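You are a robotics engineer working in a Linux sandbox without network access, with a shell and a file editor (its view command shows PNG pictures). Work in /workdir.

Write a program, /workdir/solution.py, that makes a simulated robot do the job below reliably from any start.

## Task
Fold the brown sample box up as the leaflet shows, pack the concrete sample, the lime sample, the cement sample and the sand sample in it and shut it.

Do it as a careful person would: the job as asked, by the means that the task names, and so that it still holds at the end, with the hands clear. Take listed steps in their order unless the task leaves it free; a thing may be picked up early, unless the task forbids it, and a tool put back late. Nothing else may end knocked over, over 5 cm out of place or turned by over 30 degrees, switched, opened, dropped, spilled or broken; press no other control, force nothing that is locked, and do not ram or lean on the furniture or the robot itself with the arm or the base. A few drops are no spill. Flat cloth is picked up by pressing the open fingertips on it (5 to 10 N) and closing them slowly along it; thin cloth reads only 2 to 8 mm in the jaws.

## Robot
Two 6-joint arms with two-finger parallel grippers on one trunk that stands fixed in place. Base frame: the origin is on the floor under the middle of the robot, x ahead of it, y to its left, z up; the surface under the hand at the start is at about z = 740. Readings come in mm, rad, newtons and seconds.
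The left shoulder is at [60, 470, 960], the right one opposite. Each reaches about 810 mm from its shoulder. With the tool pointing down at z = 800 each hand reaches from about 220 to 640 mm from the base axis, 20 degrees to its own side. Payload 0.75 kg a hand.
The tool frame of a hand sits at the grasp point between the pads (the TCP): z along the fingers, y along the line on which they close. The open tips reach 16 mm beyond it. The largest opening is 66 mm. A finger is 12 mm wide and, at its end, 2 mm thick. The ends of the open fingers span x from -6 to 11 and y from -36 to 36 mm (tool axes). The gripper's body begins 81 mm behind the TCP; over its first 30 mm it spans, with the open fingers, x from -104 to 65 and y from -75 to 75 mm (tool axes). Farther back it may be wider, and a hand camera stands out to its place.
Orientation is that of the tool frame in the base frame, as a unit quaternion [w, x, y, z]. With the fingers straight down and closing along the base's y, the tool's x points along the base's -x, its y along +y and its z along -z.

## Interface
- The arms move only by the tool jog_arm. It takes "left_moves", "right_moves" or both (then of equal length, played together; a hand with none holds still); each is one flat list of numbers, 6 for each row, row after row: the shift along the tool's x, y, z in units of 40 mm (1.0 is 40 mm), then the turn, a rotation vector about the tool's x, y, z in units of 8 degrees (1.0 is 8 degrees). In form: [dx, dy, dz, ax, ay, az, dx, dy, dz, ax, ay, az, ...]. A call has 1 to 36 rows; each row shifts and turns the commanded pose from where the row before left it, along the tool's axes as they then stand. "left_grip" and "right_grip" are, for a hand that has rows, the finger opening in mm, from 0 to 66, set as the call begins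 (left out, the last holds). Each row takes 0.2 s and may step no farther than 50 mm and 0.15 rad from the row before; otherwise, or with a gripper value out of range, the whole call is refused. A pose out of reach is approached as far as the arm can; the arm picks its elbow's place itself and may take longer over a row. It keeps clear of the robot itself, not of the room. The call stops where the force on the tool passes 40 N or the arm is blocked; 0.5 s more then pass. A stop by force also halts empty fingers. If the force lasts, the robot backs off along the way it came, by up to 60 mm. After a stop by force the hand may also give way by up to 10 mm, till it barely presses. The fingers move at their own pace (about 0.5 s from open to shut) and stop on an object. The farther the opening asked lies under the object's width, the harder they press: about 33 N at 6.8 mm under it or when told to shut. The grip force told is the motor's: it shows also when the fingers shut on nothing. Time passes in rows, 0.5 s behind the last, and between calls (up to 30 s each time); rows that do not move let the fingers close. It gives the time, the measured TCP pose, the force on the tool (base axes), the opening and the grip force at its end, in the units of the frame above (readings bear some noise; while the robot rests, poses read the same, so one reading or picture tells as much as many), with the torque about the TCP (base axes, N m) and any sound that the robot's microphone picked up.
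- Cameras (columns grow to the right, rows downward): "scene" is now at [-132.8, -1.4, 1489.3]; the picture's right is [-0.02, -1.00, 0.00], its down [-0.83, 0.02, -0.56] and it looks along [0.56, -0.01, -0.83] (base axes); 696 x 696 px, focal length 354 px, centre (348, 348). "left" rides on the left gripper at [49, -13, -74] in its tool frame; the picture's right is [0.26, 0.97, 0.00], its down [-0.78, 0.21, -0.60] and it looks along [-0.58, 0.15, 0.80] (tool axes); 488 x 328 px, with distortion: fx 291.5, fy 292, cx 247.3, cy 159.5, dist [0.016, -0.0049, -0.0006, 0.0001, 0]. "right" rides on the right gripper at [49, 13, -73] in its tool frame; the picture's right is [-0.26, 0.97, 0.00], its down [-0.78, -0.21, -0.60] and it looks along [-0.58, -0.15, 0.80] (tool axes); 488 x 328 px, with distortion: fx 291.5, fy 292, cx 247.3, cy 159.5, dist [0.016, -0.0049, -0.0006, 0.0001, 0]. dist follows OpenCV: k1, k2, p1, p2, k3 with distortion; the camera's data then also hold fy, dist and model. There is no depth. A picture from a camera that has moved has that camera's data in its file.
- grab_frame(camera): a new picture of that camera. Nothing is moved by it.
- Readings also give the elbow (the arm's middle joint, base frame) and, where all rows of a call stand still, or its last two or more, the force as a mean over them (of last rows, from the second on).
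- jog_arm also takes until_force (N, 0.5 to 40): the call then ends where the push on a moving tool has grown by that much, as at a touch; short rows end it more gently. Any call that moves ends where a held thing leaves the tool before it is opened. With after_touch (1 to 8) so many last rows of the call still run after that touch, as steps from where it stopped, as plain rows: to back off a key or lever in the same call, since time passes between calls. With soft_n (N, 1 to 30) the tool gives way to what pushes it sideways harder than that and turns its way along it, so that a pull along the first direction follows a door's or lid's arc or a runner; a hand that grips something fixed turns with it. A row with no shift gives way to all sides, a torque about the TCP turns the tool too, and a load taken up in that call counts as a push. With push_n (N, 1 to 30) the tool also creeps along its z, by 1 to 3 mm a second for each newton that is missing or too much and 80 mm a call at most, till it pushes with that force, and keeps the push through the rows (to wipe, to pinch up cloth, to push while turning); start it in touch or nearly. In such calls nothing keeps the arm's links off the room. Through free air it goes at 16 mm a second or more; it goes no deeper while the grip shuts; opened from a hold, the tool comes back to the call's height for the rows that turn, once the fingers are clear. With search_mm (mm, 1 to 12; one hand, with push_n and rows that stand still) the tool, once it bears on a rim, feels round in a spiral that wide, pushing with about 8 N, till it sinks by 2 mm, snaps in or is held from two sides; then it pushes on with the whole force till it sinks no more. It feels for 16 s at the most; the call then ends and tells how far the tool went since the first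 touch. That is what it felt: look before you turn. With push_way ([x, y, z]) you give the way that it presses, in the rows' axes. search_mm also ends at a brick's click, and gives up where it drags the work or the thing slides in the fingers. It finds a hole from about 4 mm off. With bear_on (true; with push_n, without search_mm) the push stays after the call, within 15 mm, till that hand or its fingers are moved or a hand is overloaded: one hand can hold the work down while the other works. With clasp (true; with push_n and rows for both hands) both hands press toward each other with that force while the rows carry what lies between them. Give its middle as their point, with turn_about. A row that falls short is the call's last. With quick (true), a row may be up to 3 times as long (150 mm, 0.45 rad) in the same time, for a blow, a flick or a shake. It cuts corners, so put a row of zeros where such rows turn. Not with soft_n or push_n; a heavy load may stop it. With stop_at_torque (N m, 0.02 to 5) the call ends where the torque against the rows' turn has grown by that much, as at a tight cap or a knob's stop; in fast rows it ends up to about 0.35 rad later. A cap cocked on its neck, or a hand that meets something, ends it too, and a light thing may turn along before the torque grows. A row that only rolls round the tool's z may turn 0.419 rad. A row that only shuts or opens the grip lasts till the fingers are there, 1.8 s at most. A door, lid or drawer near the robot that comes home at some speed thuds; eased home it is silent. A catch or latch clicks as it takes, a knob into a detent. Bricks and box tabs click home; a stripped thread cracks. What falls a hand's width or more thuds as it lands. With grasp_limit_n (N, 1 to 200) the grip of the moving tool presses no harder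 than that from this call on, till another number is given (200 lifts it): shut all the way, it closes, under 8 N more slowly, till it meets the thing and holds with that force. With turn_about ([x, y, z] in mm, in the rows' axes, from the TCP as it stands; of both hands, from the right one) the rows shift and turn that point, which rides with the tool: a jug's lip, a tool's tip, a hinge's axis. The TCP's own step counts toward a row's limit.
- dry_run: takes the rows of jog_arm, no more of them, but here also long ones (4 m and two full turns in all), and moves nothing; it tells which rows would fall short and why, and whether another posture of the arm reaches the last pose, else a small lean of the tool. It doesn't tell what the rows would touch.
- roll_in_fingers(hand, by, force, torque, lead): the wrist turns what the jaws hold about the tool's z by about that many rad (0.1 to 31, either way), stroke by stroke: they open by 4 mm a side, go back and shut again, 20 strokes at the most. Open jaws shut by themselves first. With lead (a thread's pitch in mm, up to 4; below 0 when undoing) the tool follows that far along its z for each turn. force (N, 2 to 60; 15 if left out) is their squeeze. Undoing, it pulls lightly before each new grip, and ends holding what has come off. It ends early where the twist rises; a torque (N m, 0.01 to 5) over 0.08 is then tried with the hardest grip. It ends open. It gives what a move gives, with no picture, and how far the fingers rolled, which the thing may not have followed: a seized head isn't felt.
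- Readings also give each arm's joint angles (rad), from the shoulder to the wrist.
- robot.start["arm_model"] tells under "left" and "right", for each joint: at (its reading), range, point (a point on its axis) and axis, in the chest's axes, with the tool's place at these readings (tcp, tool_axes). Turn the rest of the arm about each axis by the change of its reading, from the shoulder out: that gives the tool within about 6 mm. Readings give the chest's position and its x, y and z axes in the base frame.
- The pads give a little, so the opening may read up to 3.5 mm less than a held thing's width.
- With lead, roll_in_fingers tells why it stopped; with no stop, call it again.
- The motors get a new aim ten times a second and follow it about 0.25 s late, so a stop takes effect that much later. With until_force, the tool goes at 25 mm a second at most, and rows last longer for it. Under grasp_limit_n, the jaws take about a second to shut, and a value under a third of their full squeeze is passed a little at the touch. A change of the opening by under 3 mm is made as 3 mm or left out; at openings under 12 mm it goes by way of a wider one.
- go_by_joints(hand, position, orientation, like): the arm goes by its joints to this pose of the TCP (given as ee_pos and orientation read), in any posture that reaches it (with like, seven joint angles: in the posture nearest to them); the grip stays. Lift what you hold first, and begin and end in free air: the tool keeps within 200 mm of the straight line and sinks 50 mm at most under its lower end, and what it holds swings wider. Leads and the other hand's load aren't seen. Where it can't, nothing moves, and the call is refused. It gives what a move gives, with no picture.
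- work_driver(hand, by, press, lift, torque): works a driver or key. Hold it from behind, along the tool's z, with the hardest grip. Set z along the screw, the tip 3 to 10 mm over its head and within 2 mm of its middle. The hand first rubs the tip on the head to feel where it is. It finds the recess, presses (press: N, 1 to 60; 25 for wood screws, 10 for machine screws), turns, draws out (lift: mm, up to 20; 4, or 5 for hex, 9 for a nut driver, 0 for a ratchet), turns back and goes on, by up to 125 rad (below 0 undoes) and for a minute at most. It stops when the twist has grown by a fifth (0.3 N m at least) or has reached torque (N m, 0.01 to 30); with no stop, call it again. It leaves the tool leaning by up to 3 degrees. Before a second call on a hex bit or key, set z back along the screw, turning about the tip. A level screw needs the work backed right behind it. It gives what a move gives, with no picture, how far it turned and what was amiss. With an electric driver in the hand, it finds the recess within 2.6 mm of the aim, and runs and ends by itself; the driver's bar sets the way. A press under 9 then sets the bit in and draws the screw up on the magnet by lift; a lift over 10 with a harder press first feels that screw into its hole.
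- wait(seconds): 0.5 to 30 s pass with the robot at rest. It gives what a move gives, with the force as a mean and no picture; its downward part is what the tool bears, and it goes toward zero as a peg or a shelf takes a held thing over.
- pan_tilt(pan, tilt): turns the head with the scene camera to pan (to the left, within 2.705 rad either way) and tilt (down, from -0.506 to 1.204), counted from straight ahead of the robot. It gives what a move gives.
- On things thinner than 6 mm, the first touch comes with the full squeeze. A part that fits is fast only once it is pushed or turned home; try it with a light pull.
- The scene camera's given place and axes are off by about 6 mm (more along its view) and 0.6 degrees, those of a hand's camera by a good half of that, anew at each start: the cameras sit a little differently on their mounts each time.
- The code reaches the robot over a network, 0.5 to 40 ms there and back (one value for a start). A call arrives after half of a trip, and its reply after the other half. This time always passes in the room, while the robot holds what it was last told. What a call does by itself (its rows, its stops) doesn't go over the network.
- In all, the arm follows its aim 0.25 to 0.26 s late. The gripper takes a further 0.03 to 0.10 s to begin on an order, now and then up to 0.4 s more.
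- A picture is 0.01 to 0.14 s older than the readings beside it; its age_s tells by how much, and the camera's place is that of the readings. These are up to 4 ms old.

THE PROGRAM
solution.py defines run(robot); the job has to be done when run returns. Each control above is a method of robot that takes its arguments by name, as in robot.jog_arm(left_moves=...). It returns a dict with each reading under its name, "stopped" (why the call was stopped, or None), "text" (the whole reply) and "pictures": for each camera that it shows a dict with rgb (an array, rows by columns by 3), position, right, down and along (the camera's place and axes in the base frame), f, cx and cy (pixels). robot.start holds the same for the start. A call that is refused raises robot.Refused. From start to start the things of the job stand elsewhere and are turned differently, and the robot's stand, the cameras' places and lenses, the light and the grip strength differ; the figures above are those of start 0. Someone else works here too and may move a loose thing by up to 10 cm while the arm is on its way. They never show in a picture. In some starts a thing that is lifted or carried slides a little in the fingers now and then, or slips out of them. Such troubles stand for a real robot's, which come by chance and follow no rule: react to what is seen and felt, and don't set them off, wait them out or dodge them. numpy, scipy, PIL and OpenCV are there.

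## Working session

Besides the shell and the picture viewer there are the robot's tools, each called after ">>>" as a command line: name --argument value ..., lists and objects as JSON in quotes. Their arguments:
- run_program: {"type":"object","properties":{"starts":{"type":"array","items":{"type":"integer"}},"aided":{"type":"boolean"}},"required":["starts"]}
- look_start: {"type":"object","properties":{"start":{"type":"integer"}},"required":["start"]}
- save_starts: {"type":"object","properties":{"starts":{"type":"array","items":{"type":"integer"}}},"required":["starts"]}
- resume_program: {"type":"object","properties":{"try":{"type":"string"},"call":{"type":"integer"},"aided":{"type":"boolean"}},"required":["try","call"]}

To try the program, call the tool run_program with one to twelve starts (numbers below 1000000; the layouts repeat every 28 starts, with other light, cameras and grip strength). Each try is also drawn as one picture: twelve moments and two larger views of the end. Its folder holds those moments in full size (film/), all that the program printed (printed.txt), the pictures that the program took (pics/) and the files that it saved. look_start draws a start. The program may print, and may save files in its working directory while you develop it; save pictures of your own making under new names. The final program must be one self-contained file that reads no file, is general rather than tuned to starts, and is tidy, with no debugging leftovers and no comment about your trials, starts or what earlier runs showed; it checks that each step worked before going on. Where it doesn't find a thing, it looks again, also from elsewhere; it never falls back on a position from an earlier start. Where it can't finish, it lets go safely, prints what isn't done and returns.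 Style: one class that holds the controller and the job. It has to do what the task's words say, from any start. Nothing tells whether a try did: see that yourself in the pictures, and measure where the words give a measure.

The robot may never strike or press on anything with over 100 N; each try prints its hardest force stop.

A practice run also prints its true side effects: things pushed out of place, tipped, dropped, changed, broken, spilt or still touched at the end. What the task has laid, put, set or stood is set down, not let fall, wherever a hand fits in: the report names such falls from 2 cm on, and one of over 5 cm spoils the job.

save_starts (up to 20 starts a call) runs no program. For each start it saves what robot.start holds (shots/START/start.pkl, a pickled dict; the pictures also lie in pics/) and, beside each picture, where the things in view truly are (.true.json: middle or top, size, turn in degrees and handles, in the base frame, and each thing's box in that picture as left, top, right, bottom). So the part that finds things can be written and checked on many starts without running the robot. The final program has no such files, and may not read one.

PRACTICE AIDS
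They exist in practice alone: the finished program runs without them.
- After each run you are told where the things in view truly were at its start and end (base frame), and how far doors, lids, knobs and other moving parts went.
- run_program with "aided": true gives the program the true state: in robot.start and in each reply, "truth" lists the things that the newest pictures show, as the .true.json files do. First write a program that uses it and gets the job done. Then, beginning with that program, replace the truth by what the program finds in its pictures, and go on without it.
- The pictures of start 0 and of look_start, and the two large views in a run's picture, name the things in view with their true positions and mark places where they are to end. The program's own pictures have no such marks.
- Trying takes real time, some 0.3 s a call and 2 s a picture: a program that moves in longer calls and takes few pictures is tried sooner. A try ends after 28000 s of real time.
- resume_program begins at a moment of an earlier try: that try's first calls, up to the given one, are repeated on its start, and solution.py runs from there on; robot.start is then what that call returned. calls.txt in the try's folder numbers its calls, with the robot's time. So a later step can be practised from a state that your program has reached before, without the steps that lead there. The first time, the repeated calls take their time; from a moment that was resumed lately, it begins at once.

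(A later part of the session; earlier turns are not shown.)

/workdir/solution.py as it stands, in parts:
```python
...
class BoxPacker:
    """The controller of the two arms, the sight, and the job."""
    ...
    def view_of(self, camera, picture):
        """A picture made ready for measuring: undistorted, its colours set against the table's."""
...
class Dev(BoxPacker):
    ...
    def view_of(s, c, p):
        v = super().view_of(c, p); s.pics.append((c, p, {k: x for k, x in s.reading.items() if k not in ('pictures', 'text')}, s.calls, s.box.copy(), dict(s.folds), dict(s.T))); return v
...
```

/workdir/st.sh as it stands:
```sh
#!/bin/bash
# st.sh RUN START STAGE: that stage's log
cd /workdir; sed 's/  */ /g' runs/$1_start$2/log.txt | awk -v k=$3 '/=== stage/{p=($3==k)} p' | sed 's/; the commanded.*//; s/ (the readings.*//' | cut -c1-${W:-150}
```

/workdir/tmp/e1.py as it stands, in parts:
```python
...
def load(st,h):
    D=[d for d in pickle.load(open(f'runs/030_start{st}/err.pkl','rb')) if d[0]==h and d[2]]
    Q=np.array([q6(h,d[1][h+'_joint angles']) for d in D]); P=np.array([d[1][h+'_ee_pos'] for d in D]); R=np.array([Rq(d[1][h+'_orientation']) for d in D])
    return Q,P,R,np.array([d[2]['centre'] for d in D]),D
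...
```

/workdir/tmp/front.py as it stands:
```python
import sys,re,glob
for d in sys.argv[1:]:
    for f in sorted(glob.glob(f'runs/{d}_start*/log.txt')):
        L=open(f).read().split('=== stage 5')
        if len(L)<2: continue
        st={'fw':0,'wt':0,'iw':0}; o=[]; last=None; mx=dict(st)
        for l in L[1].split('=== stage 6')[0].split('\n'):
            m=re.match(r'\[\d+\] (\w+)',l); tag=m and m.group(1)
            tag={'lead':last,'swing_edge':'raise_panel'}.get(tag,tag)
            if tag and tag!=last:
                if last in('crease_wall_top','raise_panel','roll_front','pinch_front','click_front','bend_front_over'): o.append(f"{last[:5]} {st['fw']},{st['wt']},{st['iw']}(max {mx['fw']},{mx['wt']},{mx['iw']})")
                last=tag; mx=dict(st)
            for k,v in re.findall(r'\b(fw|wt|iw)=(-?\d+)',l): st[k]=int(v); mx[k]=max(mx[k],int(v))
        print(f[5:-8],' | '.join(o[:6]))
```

View /workdir/tmp/m.png

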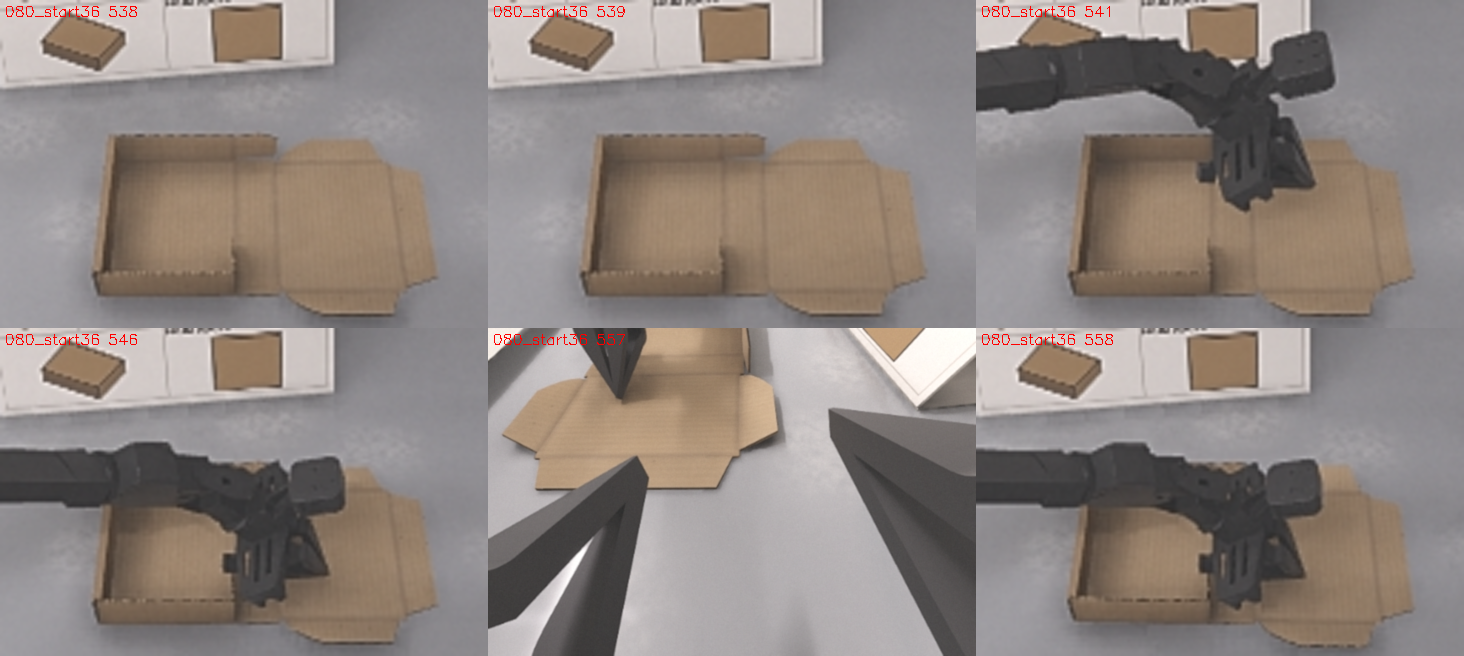

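```bash
cd /workdir && cat > tmp/cardmap.py <<'E'
"""cardmap.py RUN_start stage call...: picture + card map"""
import pickle,cv2,numpy as np,sys
G={}; exec(open('/workdir/solution.py').read(),G); globals().update({k:v for k,v in G.items() if not k.startswith('__')})
run=sys.argv[1]; S=pickle.load(open(f'runs/{run}/states.pkl','rb')); P=pickle.load(open(f'runs/{run}/pics.pkl','rb'))
s=BoxPacker.__new__(BoxPacker); s.__dict__.update(pickle.loads(S[int(sys.argv[2])][1])); print(s.table_colour); rows=[]
for c in sys.argv[3:]:
    p=[p for p in P if p[3]>=int(c)][0]; s.reading=p[2]; v=s.view_of(p[0],p[1])
    im=np.ascontiguousarray(p[1]['rgb'][...,::-1]); card=v['card']; cm=np.dstack([np.clip(np.nan_to_num(card),0,1)*255]*3).astype(np.uint8); cm[~np.isfinite(card)]=(120,0,0)
    print(c,p[0],'card pct',np.nanpercentile(card,[5,25,50,75,90,97]).round(2))
    if p[0]=='scene': im,cm=[cv2.resize(x[270:385,266:437],(488,328)) for x in (im,cm)]
    rows.append(np.vstack([im,cm]))
cv2.imwrite('tmp/m.png',np.hstack(rows))
E
python3 tmp/cardmap.py 080_start36 7 557 558 539; W=130 ./st.sh 080 36 6 | grep -E "track|TROUBLE|W[-+]="; W=130 ./st.sh 080 36 4 | grep -E "track|TROUBLE|BE[-+]="
```

```text
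{'scene': array([154.5, 151.5, 155. ], dtype=float32), 'left': array([174.3, 171.1, 175. ], dtype=float32), 'right': array([182.5, 155.9, 127.6], dtype=float32)}
557 right card pct [-1.3 -1.2 -1.1 -0.   0.1  0.1]
558 scene card pct [-0.   0.   0.1  0.1  0.2  0.4]
539 scene card pct [-0.   0.   0.1  0.1  0.2  0.5]
track ['scene'] 0.95 [ 397.9 56.6 -177. ] 
track ['scene'] 0.98 [ 397.7 56.8 -176.8] 
track ['scene'] 1.02 [ 399.7 56.8 -177.4] 
[943] swing_edge r(115,186,20)e(2,3,-5)F(18,3,1) box(396,59,-176.0,t0) W+=34 
[945] raise_panel r(132,185,39)e(1,2,-2) l(-37,159,3)e(-3,-6,0)w0F(-4,4,22) box(395,59,-176.0,t0) W+=16 
track ['right', 'scene'] 1.01 [ 397.7 58.8 -176.4] 
track ['right', 'scene'] 0.74 [ 397.3 58.9 -176.4] ('wing', 1)=96 
track ['scene'] 0.76 [ 391.1 64.4 -176.1] 
track ['scene'] 0.75 [ 390.3 64.5 -175.9] 
track ['scene', 'right'] 0.75 [ 392.8 64.3 -176.3] 
track ['scene', 'right'] 0.84 [ 392.9 64.3 -176.3] ('wing', 1)=107 
track ['scene'] 0.98 [ 398.9 58.6 -178.2] 
track ['scene'] 1.01 [ 399.2 58.3 -178.4] 
track ['scene'] 1.00 [ 399.3 57.7 -178.4] 
track ['right'] 0.64 [ 397.8 57.7 -178.2] ('side', 1)=81 
track ['right'] 0.93 [ 397.6 57.5 -178. ] ('side', 1)=83 
come_down BE+=-9 
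track ['right'] 0.97 [ 397.3 57.8 -178. ] ('side', 1)=85 
track ['right'] 0.97 [ 397.2 57.7 -177.9] ('side', 1)=84 
TROUBLE fold_ears < <lambda> RuntimeError('an ear has sprung back')
track ['scene'] 0.98 [ 399.7 58.7 -178.4] 
track ['scene'] 0.97 [ 399.6 58.6 -178.3] 
track ['scene'] 0.98 [ 399.6 58.6 -178.3] 
track ['scene'] 1.03 [ 399.7 58.4 -178.4] 
track ['scene'] 1.01 [ 399.7 57.6 -178.4] 
track ['right'] 0.47 [ 398. 57.7 -178.2] ('side', 1)=84 
[705] fold_ear r(53,83,13)e(3,1,1) BE+=76 S+=87 
[707] fold_ear r(90,104,13)e(1,0,1)w46 BE+=37 S+=86 
[710] fold_ear r(62,48,12)e(-1,1,0) BE+=132 S+=84 
[712] fold_ear r(80,41,11)e(1,0,-1)w15 BE+=162 S+=83 
[716] fold_ear r(62,46,8)e(0,2,-4)w56 BE+=134 
[718] fold_ear r(57,86,88)e(3,-2,-2)w56 box(397,57,-178.0,t0) BE+=92 
track ['right'] 0.97 [ 398.7 57.6 -178.2] ('side', 1)=82 
track ['right'] 0.85 [ 399.1 57.7 -178.5] ('side', -1)=75 
[742] fold_ear r(-80,45,10)e(-1,4,-2)w16 BE-=-6 S-=82 
track ['right'] 0.78 [ 399. 57.2 -178.6] ('side', -1)=83 
```

View /workdir/tmp/m.png

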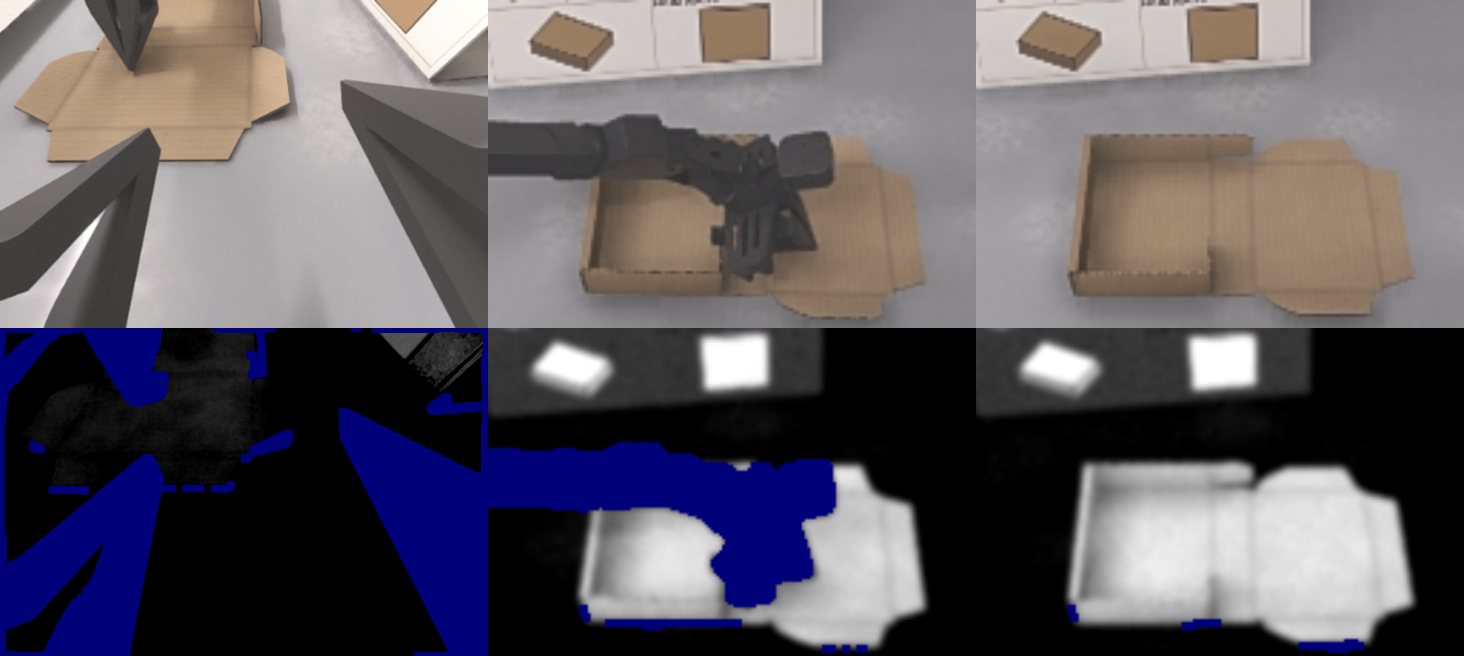

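```bash
cd /workdir && cat src/d_find.py; python3 - <<'E'
import pickle,glob
for f in sorted(glob.glob('runs/0[78]*_start*/states.pkl')):
    S=pickle.load(open(f,'rb'))
    if 1 in S and f.split('/')[1][:3] in ('080','075','076','077','078'):
        d=pickle.loads(S[1][1]); print(f[5:-11],{k:v.round().astype(int).tolist() for k,v in d['table_colour'].items()})
E
```

```text
    def find_surroundings(self, view):
        """The table's near edge, and the line on which the leaflet stands."""
        xs, ys = np.arange(170, 950, 3.), np.arange(-560, 560, 4.)
        colours = np.nan_to_num(sample(view['rgb'], project(view, table_grid(xs, ys))))
        light = colours.min(2)
        rise = np.median(light[3:] - light[:-3], 1)
        self.table_edge = xs[np.flatnonzero((abs(rise) > .05) & (xs[3:] < 380)).max(initial=0)]
        white = (light > 1.15) & (xs > 450)[:, None]
        labels, count = ndimage.label(white)
        sheet = labels == 1 + np.argmax(np.bincount(labels.ravel(), minlength=2)[1:])
        columns = np.flatnonzero(sheet.any(0))
        if len(columns) < 50:
            raise RuntimeError('the leaflet is not in view')
        foot = np.c_[xs[sheet.argmax(0)[columns]], ys[columns]]
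        lines = [(a, unit(b - a)) for a in foot[::4] for b in foot[::4] if b[1] > a[1] + 120]
        foot = max((foot[abs((foot - a) @ [way[1], -way[0]]) < 7] for a, way in lines), key=len)
        slope, offset = np.polyfit(foot[:, 1], foot[:, 0], 1)
        ends = np.array([[slope * y + offset, y, TABLE] for y in foot[[0, -1], 1]])
        self.leaflet = ends.mean(0), unit(ends[1] - ends[0]), np.linalg.norm(ends[1] - ends[0]) / 2 + 10

    def find_sample(self, view, name, near=None, span=0):
        """Seek a sample all over the table, or near a place. Gives (x, y, yaw), or None."""
        cell, margin = 3. if near is None else 1.5, 66
        xs, ys = ((np.arange(150, 820, cell), np.arange(-680, 680, cell)) if near is None else
                  [c + np.arange(-span - margin, span + margin, cell) for c in near[:2]])
        grid = table_grid(xs, ys, BLOCK[2] if name == CONCRETE else JAR_HEIGHT - JAR_LID / 2)
        colours = cv2.split(sample(view['rgb'], project(view, grid)) + .01)
        half = int(margin / cell)
        offsets = np.moveaxis(np.mgrid[-half:half + 1, -half:half + 1], 0, -1) * cell
        sight = grid[len(xs) // 2, len(ys) // 2] - view['eye']
        if name == CONCRETE:
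            scores = self.block_scores(colours, offsets, sight, cell, view['camera'] in HANDS)
        else:
            scores = {0: self.jar_scores(LID_COLOURS[name](*colours), offsets, sight)}
        free = self.leaflet_gap(table_grid(xs, ys).reshape(-1, 3)).reshape(grid.shape[:2]) > 25
        free &= (xs > self.table_edge)[:, None]
        found = []
        for yaw, score in scores.items():
            _, score, _, (j, i) = cv2.minMaxLoc(score * free[half:-half, half:-half])
            found.append((score, xs[i + half], ys[j + half], yaw))
        score, *place = max(found)
        self.score = score
        return np.array(place) if score > (.5 if name == CONCRETE else .33) else None

    @staticmethod
    def jar_scores(colour, offsets, sight):
        """How well each place of a map of a lid's colour fits the lid, with its skirt as it is seen."""
        skirt = sight[:2] / sight[2] * JAR_LID
        rim = np.min([np.linalg.norm(offsets - skirt * t, axis=2) for t in np.linspace(-.5, .5, 5)], 0) - JAR_RADIUS
        return contrast(np.clip(colour, 0, 1), (rim < 0) & (rim > -14), (rim >= 0) & (rim < 9))

    @staticmethod
    def block_scores(colours, offsets, sight, cell, close):
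        """For each yaw, how well each place of a map of colours fits the block: its top is lighter than the
        table beyond its side faces, and from close by shows lettering, even where the light hides its edges."""
        red, green, blue = colours
        stroke = np.ones((int(9 / cell) | 1,) * 2)
        plain = (green > .55) & (red < 1.3 * blue) & (red > .85 * blue) & (green < 1.25 * blue)
        light = np.uint8(np.clip(np.where(plain, green, np.median(np.r_[green[plain], 1])) * 128, 0, 255))
        light = np.where(plain, light / cv2.medianBlur(light, int(130 / cell) | 1), .9)
        light = 5 * np.clip(cv2.morphologyEx(light, cv2.MORPH_CLOSE, stroke), *((.8, 1.3) if close else (1, 1.2)))
        ground = cv2.morphologyEx(np.nan_to_num(blue, nan=1), cv2.MORPH_CLOSE, stroke)
        lettering = 12 * close * np.clip(ground - blue - .12, 0, .25) * (cv2.erode(ground, stroke, iterations=2) > .7)
        foot, scores = sight[:2] * BLOCK[2] / (sight[2] - BLOCK[2]), {}
        for yaw in range(0, 180, 4 if cell < 2 else 12):
            ways = np.array([cos_sin(yaw + 90 * k) for k in range(4)])
            beyond = np.array([(offsets - foot * t) @ ways.T - BLOCK[[0, 1, 0, 1]] / 2 for t in np.linspace(0, 1, 5)])
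            top, outline, edge = beyond[0].max(2), beyond.max(3).min(0), beyond[0].argmax(2)
            edges = [contrast(light, (top < 0) & (top > -9) & (edge == k), (outline >= 0) & (outline < 7) & (edge == k))
                     for k in range(4)]
            label = (abs(offsets @ ways[:2].T) < (19, 7)).all(2)
            scores[yaw] = (np.min(edges, 0) + np.mean(edges, 0)) / 2 + contrast(lettering, label, (top < 0) & ~label)
        return scores

    def viewing_aim(self, hand, target, bearing, elevation, distance, roll=0):
        """The aim at which the hand's camera looks at a target from this bearing and elevation."""
        back = np.r_[cos_sin(bearing) * cos_sin(elevation)[0], cos_sin(elevation)[1]]
        right = unit(np.cross(UP, back))
        camera = turn(back, roll) @ np.column_stack([right, np.cross(-back, right), -back]) @ turn(U, -9)
        axes = camera @ self.mount[hand][1].T
        return target + back * distance + axes @ (TIP - self.mount[hand][0]), axes, TIP, ZERO

    def bearing(self, hand, point):
        """The direction, in degrees, from a point to the hand's shoulder."""
        return np.degrees(np.arctan2(*(SHOULDER[hand] - point)[1::-1]))

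    def survey_aims(self, hand, count=8):
        """Aims from which the hand sees the blank, as unlike each other as can be."""
        aims = []
        for v, bearing, elevation, distance, roll in np.ndindex(2, 5, 4, 3, 3):
            target = self.at(0, 150 * v - 20, 0)
            aim = self.viewing_aim(hand, target, self.bearing(hand, target) + 25 * (bearing - 2),
                                   28 + 14 * elevation, 230 + 55 * distance, 35 * (roll - 1))
            q = self.joints_for(hand, aim)
            if (q is not None and q[4] > .4 and abs(q[3]) < 1.2 and abs(q[5]) < 2.4
                    and 85 < aim[0][2] - TABLE < 200 and self.stretch(hand, aim) < REACH
                    and self.clearance(hand, aim) > 60):
                aims.append((q, aim))
        if len(aims) < count:
            raise RuntimeError(f'the {hand} hand has no view of the blank')
        joints, chosen = np.array([q for q, _ in aims]), [0]
        while len(chosen) < count:
            chosen.append(np.linalg.norm(joints[:, None] - joints[chosen], axis=2).min(1).argmax())
        route, q = [], self.joints[hand]
        while chosen:
            nearest = min(chosen, key=lambda i: abs(joints[i] - q).max())
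            chosen.remove(nearest)
            route.append(aims[nearest][1])
            q = joints[nearest]
        return route

    def calibrate(self):
        """Find how far the readings of the arms and cameras are off, from views of the flat blank."""
        self.park(*HANDS)
        self.note(self.robot.pan_tilt(pan=0., tilt=.95))
        scenes, views = [], []
        for hand in HANDS:
            for _ in range(3):
                scene = self.see_blank()
                before, seen = self.box.copy(), []
                self.find_surroundings(scene)
                for aim in self.survey_aims(hand):
                    self.travel({hand: aim}, {hand: OPEN}, height=80)
                    self.wait(.5)
                    seen.append(self.look(hand))
                self.park(hand)
                self.see_blank()
                if np.linalg.norm(self.box - before) < 2:
                    break
            scenes.append(before)
            views.append([scene] + seen)
        self.adjust(scenes, views)
        self.find_surroundings(self.look('scene'))
        self.front_hand, self.lid_hand = HANDS[::self.near_side()]

    def adjust(self, boxes, views):
        """Fit the errors of both arms and all cameras, and the blank's pose, to both hands' views."""
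        def model(x):
            arms, cameras = dict(zip(HANDS, x[6:24].reshape(2, 9))), dict(zip(CAMERA_SPREAD, x[24:].reshape(3, 6)))
            frames = [panel_frames(pose, {}) for pose in x[:6].reshape(2, 3)]
            return [(self.placed(view, arms.get(view['camera']), cameras[view['camera']]), frame)
                    for frame, series in zip(frames, views) for view in series]

        spread = np.r_[[30, 30, 5] * 2, ARM_SPREAD, ARM_SPREAD, np.ravel(list(CAMERA_SPREAD.values()))]
        mean = np.r_[np.ravel(boxes), np.zeros(36)]
        x, self.doubt, shares = self.fit(model, mean, mean, spread, (60, 45, 30, 20, 12, 6, 3, 3))
        self.shares = shares
        if min(np.median(part) for part in np.array_split(shares, 2)) < .6:
            raise RuntimeError('the views of the blank do not agree')
        self.box = x[3:6]
        self.arm_error = dict(zip(HANDS, x[6:24].reshape(2, 9)))
        self.camera_error = dict(zip(CAMERA_SPREAD, x[24:].reshape(3, 6)))
        for hand in HANDS:
            self.aimed[hand] = (*self.true_pose(hand), ZERO, ZERO)

    def see_blank(self):
        for _ in range(3):
            view = self.look('scene')
            if self.find_blank(view) > .45:
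                return view
        raise RuntimeError('the flat box is not in view')

    def box_axes(self):
        return turn(UP, self.box[2])

    def at(self, u, v, z):
        """A point of the box frame in the base frame."""
        return np.array([self.box[0], self.box[1], TABLE]) + self.box_axes() @ [u, v, z]

076_start15 {'scene': [139, 142, 148], 'left': [166, 176, 186], 'right': [193, 193, 196]}
076_start16 {'scene': [147, 146, 149], 'left': [182, 179, 181], 'right': [208, 206, 213]}
076_start18 {'scene': [151, 146, 145], 'left': [163, 164, 165], 'right': [199, 197, 198]}
076_start19 {'scene': [137, 142, 147], 'left': [152, 153, 157], 'right': [184, 180, 182]}
076_start20 {'scene': [133, 137, 146], 'left': [178, 175, 178], 'right': [194, 191, 197]}
076_start22 {'scene': [136, 143, 151], 'left': [174, 176, 176], 'right': [198, 200, 205]}
076_start24 {'scene': [155, 152, 154], 'left': [163, 153, 153], 'right': [156, 167, 176]}
076_start25 {'scene': [130, 132, 135], 'left': [154, 157, 161], 'right': [206, 206, 208]}
076_start26 {'scene': [145, 142, 140], 'left': [206, 214, 222], 'right': [172, 176, 179]}
076_start27 {'scene': [156, 156, 163], 'left': [184, 191, 200], 'right': [217, 218, 223]}
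076_start6 {'scene': [145, 142, 144], 'left': [162, 159, 161], 'right': [254, 254, 254]}
076_start9 {'scene': [126, 126, 128], 'left': [175, 173, 174], 'right': [175, 173, 171]}
080_start28 {'scene': [158, 159, 165], 'left': [169, 169, 176], 'right': [181, 183, 190]}
080_start29 {'scene': [159, 157, 159], 'left': [168, 166, 171], 'right': [209, 209, 214]}
080_start30 {'scene': [132, 128, 130], 'left': [177, 174, 179], 'right': [182, 179, 188]}
080_start31 {'scene': [119, 122, 131], 'left': [173, 177, 188], 'right': [171, 183, 199]}
080_start32 {'scene': [143, 143, 146], 'left': [182, 171, 168], 'right': [160, 161, 163]}
080_start33 {'scene': [144, 145, 146], 'left': [150, 146, 143], 'right': [170, 168, 167]}
080_start35 {'scene': [155, 161, 170], 'left': [184, 189, 201], 'right': [181, 190, 199]}
080_start36 {'scene': [154, 152, 155], 'left': [174, 171, 175], 'right': [182, 156, 128]}
080_start38 {'scene': [131, 135, 145], 'left': [180, 185, 197], 'right': [228, 230, 241]}
080_start39 {'scene': [139, 142, 149], 'left': [142, 141, 145], 'right': [176, 176, 184]}
080_start41 {'scene': [138, 138, 142], 'left': [170, 179, 194], 'right': [170, 180, 189]}
080_start42 {'scene': [155, 158, 160], 'left': [186, 191, 199], 'right': [193, 193, 197]}
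```

```bash
cd /workdir && diff tmp/g_fold_80.py src/g_fold.py; python3 tmp/front.py 080 076 | cut -c1-200
```

```text
47c47
<         ahead, low, down = (50, 2, 0) if name == 'front wall' else (6, -1, -2 * (overlap < 5))
---
>         ahead, low, down = (50, 2, 0) if name == 'front wall' and width < 50 else (6, -1, -2 * (overlap < 5))
180,199c180,196
<     def crease_wall_top(self, push):
<         """Lift the flat front panels by their edge while pushing them towards the box, so that they
<         buckle at the wall top's crease, and bend that over."""
<         hand, edge = self.front_hand, -162.7
< 
<         def finger(v, z, *forces, tilt=15):
<             return self.finger(hand, v, z, OPEN, tilt, *forces)
< 
<         self.come_down(hand, finger(edge - 5, 12), OPEN)
<         self.move({hand: [finger(edge - 5, -1), finger(edge - 5, -1, 0, -4)]}, step=6)
<         self.move({hand: finger(edge, -1, push, -1), **self.braced(-V * push / 2)}, step=2, force_step=2)
<         path = []
<         for bend in range(2, 15, 2):
<             (out, z), (c, s) = cos_sin(bend * np.array([1, 1.85, 2.6])) @ FRONT_WIDTHS, cos_sin(1.8 * bend)
<             path.append(finger(-70 - out, z - 1, push * c + .7 * s, .7 * c - push * s, tilt=max(15 - 2 * bend, -6)))
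<         self.move({hand: path}, step=2, force_step=9)
<         self.move({hand: [finger(-142, 35, 4, tilt=0), finger(-130, 40, 2.5, tilt=8)], **self.braced(-V)}, step=3)
<         self.lead(hand, [finger(v, z, 2.5) for v, z in ((-125, 42), (-117, 43), (-111, 43), (-110, 43), (-109, 43))], 3)
<         self.trim[hand] = np.zeros(6)
<         self.move({hand: [finger(-120, 40), finger(-155, 32), finger(-155, 80)], **self.braced(ZERO)}, step=12)
---
>     def lift_end(self, hand, length, tilt, top, push):
>         """Lift all the flat panels on a hand's end of the box by their edge, up to the angle `top`,
>         so that they stay a little off the table."""
>         def finger(out, z, *forces):
>             return self.finger(hand, outwards[1] * (71.7 + out), z, OPEN, tilt, *forces)
> 
>         def on_edge(angle, push, lift):
>             c, s = cos_sin(angle)
>             return finger(c * (length - angle / 12), s * length - 1, c * push + s * lift, c * lift - s * push)
> 
>         outwards = self.own_side(hand)
>         self.come_down(hand, finger(length + 6, 12), OPEN)
>         self.move({hand: [finger(length + 6, -1, 0, lift) for lift in (0, -3)]}, step=6)
>         self.move({hand: on_edge(0, push, -2), **self.braced(outwards * push / 2)}, step=2, force_step=2)
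>         self.move({hand: [on_edge(angle, push, 1) for angle in top * np.linspace(.15, 1, 10) ** 1.7]}, step=7)
>         self.move({hand: [on_edge(.7 * top, push, 0), on_edge(.4 * top, push / 2, 0), finger(length + 13, 50)],
>                    **self.braced(ZERO)}, step=12)
211,213c208,210
<     def kink_wall_top(self):
<         """Where the front panels have come up with too little of a bend: press the front wall down
<         with the inner finger while the outer one keeps the inner wall up."""
---
>     def crease_wall_top(self):
>         """Press the front wall down with the inner finger while the outer one keeps the wall's top up.
>         Of the two creases that lie close together there, this breaks the right one."""
230,231c227,228
<         self.straddle((((-76, 22), (-47, 62)), ((-74, 24), (-43, 62)), ((-73, 22), (-38, 54)), ((-73, 18), (-37, 45)),
<                        ((-73, 15), (-37, 36)), ((-73, 12), (-39, 27)), ((-73, 9), (-41, 16)), ((-73, 7), (-44, 7))), 2, -1)
---
>         self.straddle((((-78, 22), (-48, 62)), ((-77, 23), (-45, 61)), ((-76, 22), (-41, 54)), ((-76, 18), (-39, 45)),
>                        ((-76, 15), (-38, 36)), ((-75, 12), (-39, 27)), ((-74, 9), (-41, 16)), ((-73, 7), (-44, 7))), 2, -1)
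296,298c293,295
<         for push in (6.5, 5, 8):
<             if self.folds.get('wall top', 0) < 33 and 'inner wall' not in self.folds:
<                 self.crease_wall_top(push) if self.front_edge()[1] < 8 else self.kink_wall_top()
---
>         for push in (5, 6, 7, 8):
>             if self.front_edge()[1] < 8 and 'inner wall' not in self.folds:
>                 self.lift_end(self.front_hand, 91.1, 30, 48, push)
300,301c297,301
<         if self.folds['wall top'] < 28 and 'inner wall' not in self.folds:
<             raise RuntimeError('the finger slips off the edge of the card')
---
>         if self.front_edge()[1] >= 8 and self.folds['wall top'] < 42 and 'inner wall' not in self.folds:
>             self.crease_wall_top()
>             self.see_front()
>         if self.folds['wall top'] < 38 and 'inner wall' not in self.folds:
>             raise RuntimeError('the top of the front wall is not creased')
336,349d335
<     def lift_lid(self, push):
<         """Lift the whole lid by the flap's edge, so that it stays a little off the table."""
<         def on_edge(angle, push, lift):
<             c, s = cos_sin(angle)
<             return self.finger(hand, 71.7 + c * (210.3 - angle / 12), s * 210 - 1, OPEN, 15, c * push + s * lift, c * lift - s * push)
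< 
<         hand = self.lid_hand
<         self.come_down(hand, self.finger(hand, 288, 12, OPEN, 15), OPEN)
<         self.move({hand: [self.finger(hand, 288, -1, OPEN, 15, 0, lift) for lift in (0, -3)]}, step=6)
<         self.move({hand: on_edge(0, push, -2), **self.braced(V * push / 2)}, step=2, force_step=2)
<         self.move({hand: [on_edge(angle, push, 1) for angle in (1.5, 3, 5, 8, 12, 16, 20, 25, 30, 35)]}, step=7)
<         self.move({hand: [on_edge(24, push, 0), on_edge(14, push / 2, 0), self.finger(hand, 295, 50, OPEN, 15)],
<                    **self.braced(ZERO)}, step=12)
< 
376c362
<                 self.lift_lid(push)
---
>                 self.lift_end(self.lid_hand, 210.3, 15, 35, push)
080_start28 creas 10,25,2(max 26,53,14) | raise 31,40,6(max 31,40,6) | raise 39,54,2(max 76,58,2) | roll_ 70,77,5(max 70,77,5) | roll_ 72,63,19(max 72,63,19) | roll_ 90,70,108(max 91,98,108)
080_start29 creas 4,36,1(max 17,75,15) | raise 40,36,2(max 79,61,4) | roll_ 86,46,3(max 86,46,3) | roll_ 90,76,105(max 90,96,105) | pinch 90,80,99(max 90,80,105)
080_start30 creas 0,49,1(max 0,100,15) | raise 41,52,2(max 78,77,2) | roll_ 77,70,3(max 77,70,3)
080_start31 creas 0,49,1(max 4,92,15) | raise 43,49,2(max 83,79,3) | roll_ 83,61,3(max 83,61,3) | roll_ 90,70,108(max 91,97,108) | pinch 90,80,99(max 90,80,108)
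080_start32 creas 0,7,48(max 6,25,93) | raise 42,11,49(max 81,16,62) | roll_ 77,15,65(max 77,15,65) | roll_ 89,18,126(max 89,26,126) | roll_ 68,12,80(max 68,12,80) | roll_ 90,18,126(max 90,26,126)
080_start33 creas 0,8,-1(max 6,20,14) | raise 34,27,12(max 34,27,12) | raise 39,51,2(max 80,55,2) | roll_ 75,69,4(max 75,69,4) | roll_ 90,70,110(max 91,98,110) | pinch 90,81,99(max 90,81,110)
080_start35 creas 0,48,1(max 0,94,15) | raise 40,48,1(max 77,76,2) | roll_ 77,67,3(max 77,67,3) | roll_ 90,76,103(max 90,97,108) | pinch 90,81,99(max 90,81,105)
080_start36 creas 1,46,1(max 14,91,15) | raise 41,46,2(max 80,70,3) | roll_ 79,62,3(max 79,62,3) | roll_ 89,70,106(max 91,98,106) | pinch 89,80,99(max 89,80,109)
080_start38 creas 1,48,1(max 1,96,15) | raise 44,48,2(max 85,78,2) | roll_ 82,62,2(max 82,62,2) | roll_ 88,86,77(max 90,98,77) | pinch 90,81,98(max 90,86,110)
080_start39 creas 1,44,4(max 3,90,15) | raise 43,44,4(max 86,74,5) | roll_ 84,58,5(max 84,58,5) | roll_ 90,70,110(max 90,97,110) | pinch 90,80,99(max 90,80,110)
080_start41 creas 8,34,3(max 24,71,14) | raise 41,34,3(max 80,50,4) | roll_ 91,43,4(max 91,43,4) | roll_ 90,60,118(max 90,60,118) | pinch 52,35,71(max 90,61,119) | click 52,35,71(max 53,38,87)
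080_start42 creas 5,36,1(max 17,74,15) | raise 40,36,1(max 80,61,3) | roll_ 88,47,3(max 88,47,3) | roll_ 90,70,109(max 90,90,109) | pinch 90,80,100(max 90,80,109)
076_start15 creas 2,38,1(max 16,79,13) | raise 39,38,2(max 76,59,5) | roll_ 83,52,3(max 83,52,3) | roll_ 90,70,108(max 90,98,108) | pinch 90,81,98(max 90,81,108)
076_start16 creas 0,46,5(max 4,91,17) | raise 14,46,5(max 35,64,5) | raise 38,46,5(max 80,46,5) | roll_ 77,66,8(max 77,66,8) | roll_ 89,70,108(max 91,98,108) | pinch 90,81,98(max 90,81,108)
076_start18 creas 0,48,5(max 0,93,17) | raise 41,48,5(max 78,70,5) | roll_ 70,48,5(max 70,48,5) | roll_ 80,22,99(max 82,40,99) | pinch 54,4,116(max 80,23,120)
076_start19 creas 0,44,4(max 6,90,16) | raise 40,47,6(max 77,74,6) | roll_ 73,66,7(max 73,66,7) | roll_ 90,70,110(max 91,99,110) | pinch 90,81,98(max 90,81,110)
076_start20 creas 0,48,1(max 3,94,15) | raise 40,48,1(max 82,70,2) | roll_ 78,67,4(max 78,67,4) | roll_ 90,74,107(max 90,90,107) | pinch 90,80,99(max 90,80,107)
076_start22 creas 0,48,1(max 2,91,15) | raise 39,49,1(max 76,69,1) | roll_ 76,68,4(max 76,68,4) | roll_ 90,70,110(max 91,98,110) | pinch 90,80,99(max 90,80,110)
076_start24 creas 1,48,2(max 1,96,15) | raise 3,64,4(max 3,64,4) | raise 39,48,1(max 77,68,2) | roll_ 76,70,4(max 76,70,4) | roll_ 90,77,103(max 91,99,108) | pinch 90,82,98(max 90,82,103)
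076_start25 creas 1,45,1(max 6,90,14) | raise 39,45,1(max 75,68,3) | roll_ 76,67,4(max 76,67,4) | roll_ 89,81,100(max 91,99,100) | pinch 90,82,97(max 90,82,100)
076_start26 creas 0,47,4(max 0,92,15) | raise 42,47,4(max 80,74,5) | roll_ 76,63,6(max 76,63,6) | roll_ 89,78,101(max 91,99,101) | pinch 90,81,98(max 90,81,104)
076_start27 creas 0,47,1(max 0,92,15) | raise 41,47,1(max 80,69,2) | roll_ 75,66,3(max 75,66,3) | roll_ 89,78,102(max 91,98,104) | pinch 90,81,98(max 90,81,102)
076_start6 creas 1,48,1(max 2,93,15) | raise 41,48,1(max 79,68,1) | roll_ 76,67,3(max 76,67,3) | roll_ 90,73,106(max 90,98,106) | pinch 90,81,98(max 90,81,106)
076_start9 creas 6,32,1(max 18,69,14) | raise 22,53,5(max 22,53,5) | raise 38,51,2(max 74,59,2) | roll_ 70,70,4(max 70,70,4) | roll_ 90,71,108(max 90,98,108) | pinch 90,80,99(max 90,80,108)
```

```bash
cd /workdir && W=170 ./st.sh 080 30 5 | grep -A22 "roll_front" | head -40; W=170 ./st.sh 080 29 5 | grep -A16 "roll_front" | head -18
```

```text
[792] roll_front r(0,-52,64)e(0,3,3)w52F(-4,-4,4) box(414,-73,1.0,t0) wt=70 iw=3 fw=77 FE+=87 FE-=88 
[793] straddle r(1,-63,42)e(1,-2,0)w49F(-2,-4,4) wt=73 iw=4 fw=78 FE+=91 FE-=93 
[794] straddle r(0,-60,41)e(0,-2,-2)w49F(-1,-4,-1) wt=74 fw=82 FE+=97 FE-=98 S-=81 
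[795] straddle r(0,-55,38)e(0,0,0)w47F(-2,-4,-1) fw=91 FE+=108 FE-=109 S-=84 S+=84 
[796] straddle r(2,-55,38)e(2,0,6)w45F(-3,-6,6) iw=10 FE+=109 S-=85 
[797] straddle r(4,-54,32)e(4,1,6)w43F(-8,-11,17) wt=83 iw=16 FE-=108 S+=90 S-=90 
[798] straddle r(4,-55,30)e(4,1,11)w38F(-10,-13,25) wt=84 iw=22 FE+=106 FE-=106 S+=92 S-=92 
[800] straddle r(2,-62,26)e(0,0,0)w33 box(415,-73,1.0,t1) iw=49 fw=89 wt=97 FE+=90 FE-=90 S+=90 S-=90 stopped in row 2 (right hand): the force on the tool passed its limi
TROUBLE straddle < roll_front < fold_front RuntimeError('stopped in row 2 (right hand): the force on the tool passed its limit at 40 N
[802] let_go l(-2,55,7)e(-2,0,-3)w0 box(415,-72,2.0,t1) 
[804] let_go l(-2,83,126)e(-2,1,-4)w0 
[805] let_go r(-3,-59,12)e(-2,-2,-4)w43 box(413,-80,1.0,t0) iw=39 fw=87 wt=91 bw=0 
[808] let_go r(0,-73,127)e(0,-2,-3)w44 box(417,-93,0.0,t5) fw=85 wt=87 
travel box(418,-293,0.0,t0) iw=25 wt=56 FE-=85 fw=50 S-=86 FE+=84 S+=86 
track ['scene'] 0.13 [400.4 -74. -1.8] 
track ['scene'] 0.19 [ 412. -235.3 -1.9] 
track ['right', 'scene'] 0.22 [ 410.8 -236.4 -1.8] front wall=52 wall top=54 inner wall=5 
track ['right', 'scene'] 0.24 [ 410.8 -237. -1.7] front wall=53 wall top=48 inner wall=56 
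track ['right', 'scene'] 0.23 [ 410.8 -237.4 -1.6] front wall=53 wall top=52 inner wall=31 
track ['scene'] 0.24 [ 412. -239.3 -1.6] 
track ['scene'] 0.24 [ 412.2 -242.9 -1.5] 
track ['scene'] 0.99 [ 412.1 -292.9 -0.6] 
track ['right', 'scene'] 0.99 [ 414.7 -292.8 0. ] front wall=49 wall top=53 inner wall=61 
track ['right', 'scene'] 0.99 [ 412.9 -292.6 -0.4] front wall=48 wall top=54 inner wall=31 
track ['right', 'scene'] 0.99 [ 414.1 -293.4 -0.2] front wall=49 wall top=89 inner wall=90 
track ['scene'] 1.01 [ 412.6 -292.6 -0.5] 
track ['scene'] 0.99 [ 412.5 -292.7 -0.5] 
TROUBLE set_aside < clear_space < bring_box < fold_front RuntimeError('there is no room to set the cement sample aside')
track ['scene'] 0.99 [ 412.4 -292.7 -0.6] 
track ['right', 'scene'] 0.99 [ 414.3 -292.9 -0.1] front wall=50 wall top=52 inner wall=61 
track ['right', 'scene'] 0.99 [ 412.6 -292.9 -0.5] front wall=50 wall top=50 inner wall=31 
[809] roll_front l(-2,-53,67)e(-2,2,6)w52F(3,-2,4) wt=46 iw=3 fw=86 FE-=89 FE+=90 
[810] straddle l(-1,-65,42)e(-1,-3,0)w49F(4,-3,4) wt=54 iw=4 FE-=92 FE+=93 
[811] straddle l(0,-60,42)e(0,-1,-1)w49F(0,-2,-3) wt=56 fw=90 FE-=96 FE+=98 
[812] straddle l(-1,-56,41)e(-1,0,3)w49F(2,-5,0) wt=61 iw=10 fw=92 FE-=102 FE+=101 
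[813] straddle l(-1,-54,35)e(-1,1,3)w45F(6,-9,8) iw=28 FE-=100 FE+=100 S+=83 
[815] straddle l(-4,-55,24)e(-4,0,-1)w42F(0,-5,7) box(389,59,-179.0,t0) wt=67 iw=48 fw=89 FE-=93 FE+=93 S-=86 S+=86 
[818] straddle l(2,-56,19)e(2,0,-1)w38F(4,-6,6) iw=46 wt=82 fw=88 FE-=90 FE+=90 S-=88 S+=88 
[820] straddle l(1,-56,12)e(1,1,-1)w33F(-1,-4,6) iw=48 fw=90 wt=94 S-=90 S+=90 
[823] straddle l(2,-59,5)e(2,-1,-2)w25F(4,-11,7) iw=62 fw=88 wt=96 
[826] roll_front l(2,-60,6)e(2,0,-1)w24 iw=64 wt=94 
[827] roll_front l(1,-60,5)e(1,2,-2)w23 iw=66 wt=93 
[828] roll_front l(2,-63,5)e(2,2,-3)w19 box(389,58,-179.0,t0) iw=84 wt=81 
[830] roll_front l(2,-64,6)e(2,2,-3)w15 iw=97 wt=74 
[832] roll_front l(3,-68,8)e(3,1,-1)w10 fw=90 iw=105 wt=76 S+=88 
[833] pinch_front l(2,-68,8)e(2,0,-3)w15 iw=102 wt=77 
[836] pinch_front l(3,-67,10)e(3,1,-1)w8 box(388,59,-179.0,t1) iw=100 wt=80 heard: click, click
[837] pinch_front l(4,-67,9)e(4,1,-2)w9 box(388,59,-179.0,t0) 
[838] pinch_front l(3,-68,9)e(3,1,-2)w9 
```

```bash
cd /workdir && W=150 ./st.sh 080 30 2 | tail -22; W=150 ./st.sh 080 30 3;  W=150 ./st.sh 080 30 4 | grep "S[-+]="
```

```text
[404] swing_edge r(145,-3,4)e(3,-3,5)F(-6,-3,8) 
[405] swing_edge r(134,-4,4)e(-2,-4,5)F(18,3,-2) l(-49,14,2)e(1,4,-1)w0F(-9,4,22) 
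[409] swing_edge r(109,1,31)e(-13,1,1)F(7,2,-1) box(410,-71,2.0,t0) S+=14 
[411] raise_panel r(143,-1,56)e(-1,-1,8) l(-51,12,2)e(-1,2,-1)w0F(-2,2,21) 
track ['right', 'scene'] 0.98 [405.4 -69.8 1.5] 
track ['right', 'scene'] 0.98 [405.3 -69.8 1.5] ('side', 1)=15 
[428] swing_edge r(142,1,4)e(2,1,5) 
[429] swing_edge r(136,-2,4)e(4,-2,5)F(10,3,2) l(-48,14,2)e(-1,3,-1)w0F(-5,0,21) 
[434] swing_edge r(108,-4,23)e(0,-4,-5)F(13,5,-4) S+=62 
[435] lead r(100,-3,27)e(-2,-3,-4)F(3,-2,-6) S+=75 
[436] lead r(92,-1,30)e(-1,-1,-3)F(13,2,-6) S+=94 
[437] lead r(78,4,31)e(-7,4,-1)F(11,2,-2) S+=120 
[438] lead r(72,10,34)e(-6,10,4)F(1,-1,3) S+=126 
[438] lead r(68,10,31)e(-6,10,4)F(-3,-2,5) S+=135 BE+=-1 FE+=-1 
[439] lead r(70,4,27)e(-1,4,2)F(5,5,9) S+=137 BE+=-5 FE+=-5 
wait30 box(410,-72,1.0,t0) S+=143 BE+=-19 FE+=-19 
wait30 BE+=-22 FE+=-22 
[503] raise_panel r(129,-1,81)e(-1,-1,-9) l(-47,13,2)e(0,2,-1)w0F(3,-5,19) S+=86 BE+=-9 FE+=-9 
[506] lift_off l(-48,14,21)e(-1,1,-7)w0 
track ['scene'] 1.00 [405.7 -70.4 0.5] 
track ['scene', 'right'] 1.00 [406.1 -70.3 0.7] 
track ['scene', 'right'] 1.00 [406.4 -70.4 0.7] ('side', 1)=86 
=== stage 3 after call 257
track ['scene'] 0.99 [406.3 -70.6 0.7] 
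track ['scene'] 1.00 [406.5 -70.6 0.6] 
[530] bear_down l(0,103,3)e(0,3,0)w0F(-4,3,17) 
track ['scene'] 1.00 [406.1 -70.7 0.6] 
track ['right'] 0.60 [408.3 -72.3 0.2] ('side', 1)=86 
[548] fold_ear r(52,-83,16)e(3,0,4) FE+=75 S+=84 
[550] fold_ear r(89,-103,17)e(0,1,5)w46 box(411,-72,1.0,t0) FE+=36 
[554] fold_ear r(66,-48,17)e(2,-2,5) FE+=132 S+=81 
[554] fold_ear r(74,-45,11)e(2,-4,-1)w22 FE+=148 
wait3 FE+=147 
[559] fold_ear r(61,-43,16)e(-1,1,4)w56 FE+=133 S+=78 
[560] fold_ear r(55,-89,90)e(2,-1,0)w56 FE+=82 
track ['right'] 0.88 [408.6 -71. 0.2] ('side', 1)=86 
track ['right'] 0.95 [407.7 -72.2 1. ] ('side', -1)=84 
[583] fold_ear r(-48,-84,13)e(1,-2,1) FE-=76 
[585] fold_ear r(-91,-102,12)e(-1,2,0)w46 FE-=36 
[588] fold_ear r(-60,-49,12)e(3,-2,0) FE-=126 S-=83 
[590] fold_ear r(-72,-42,13)e(0,-1,1)w23 FE-=145 S-=88 
wait3 FE-=149 S-=92 
[595] fold_ear r(-60,-47,13)e(1,-2,1)w56 FE-=128 S-=83 
[597] fold_ear r(-54,-87,90)e(-1,1,0)w56 FE-=85 
track ['right'] 1.00 [406.8 -72.4 1.4] ('side', -1)=83 
[637] fold_ear l(50,87,11)e(1,4,-1) BE+=71 S+=80 
[640] fold_ear l(85,102,10)e(-5,-2,-2)w46 BE+=33 S+=82 
[644] fold_ear l(81,43,6)e(2,1,-6)w15 BE+=161 S+=81 
[680] fold_ear l(-82,39,10)e(-2,-2,-2)w15 BE-=162 S-=81 
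[686] fold_ear l(-57,86,86)e(-4,-3,-4)w56 BE-=93 S-=80 
```

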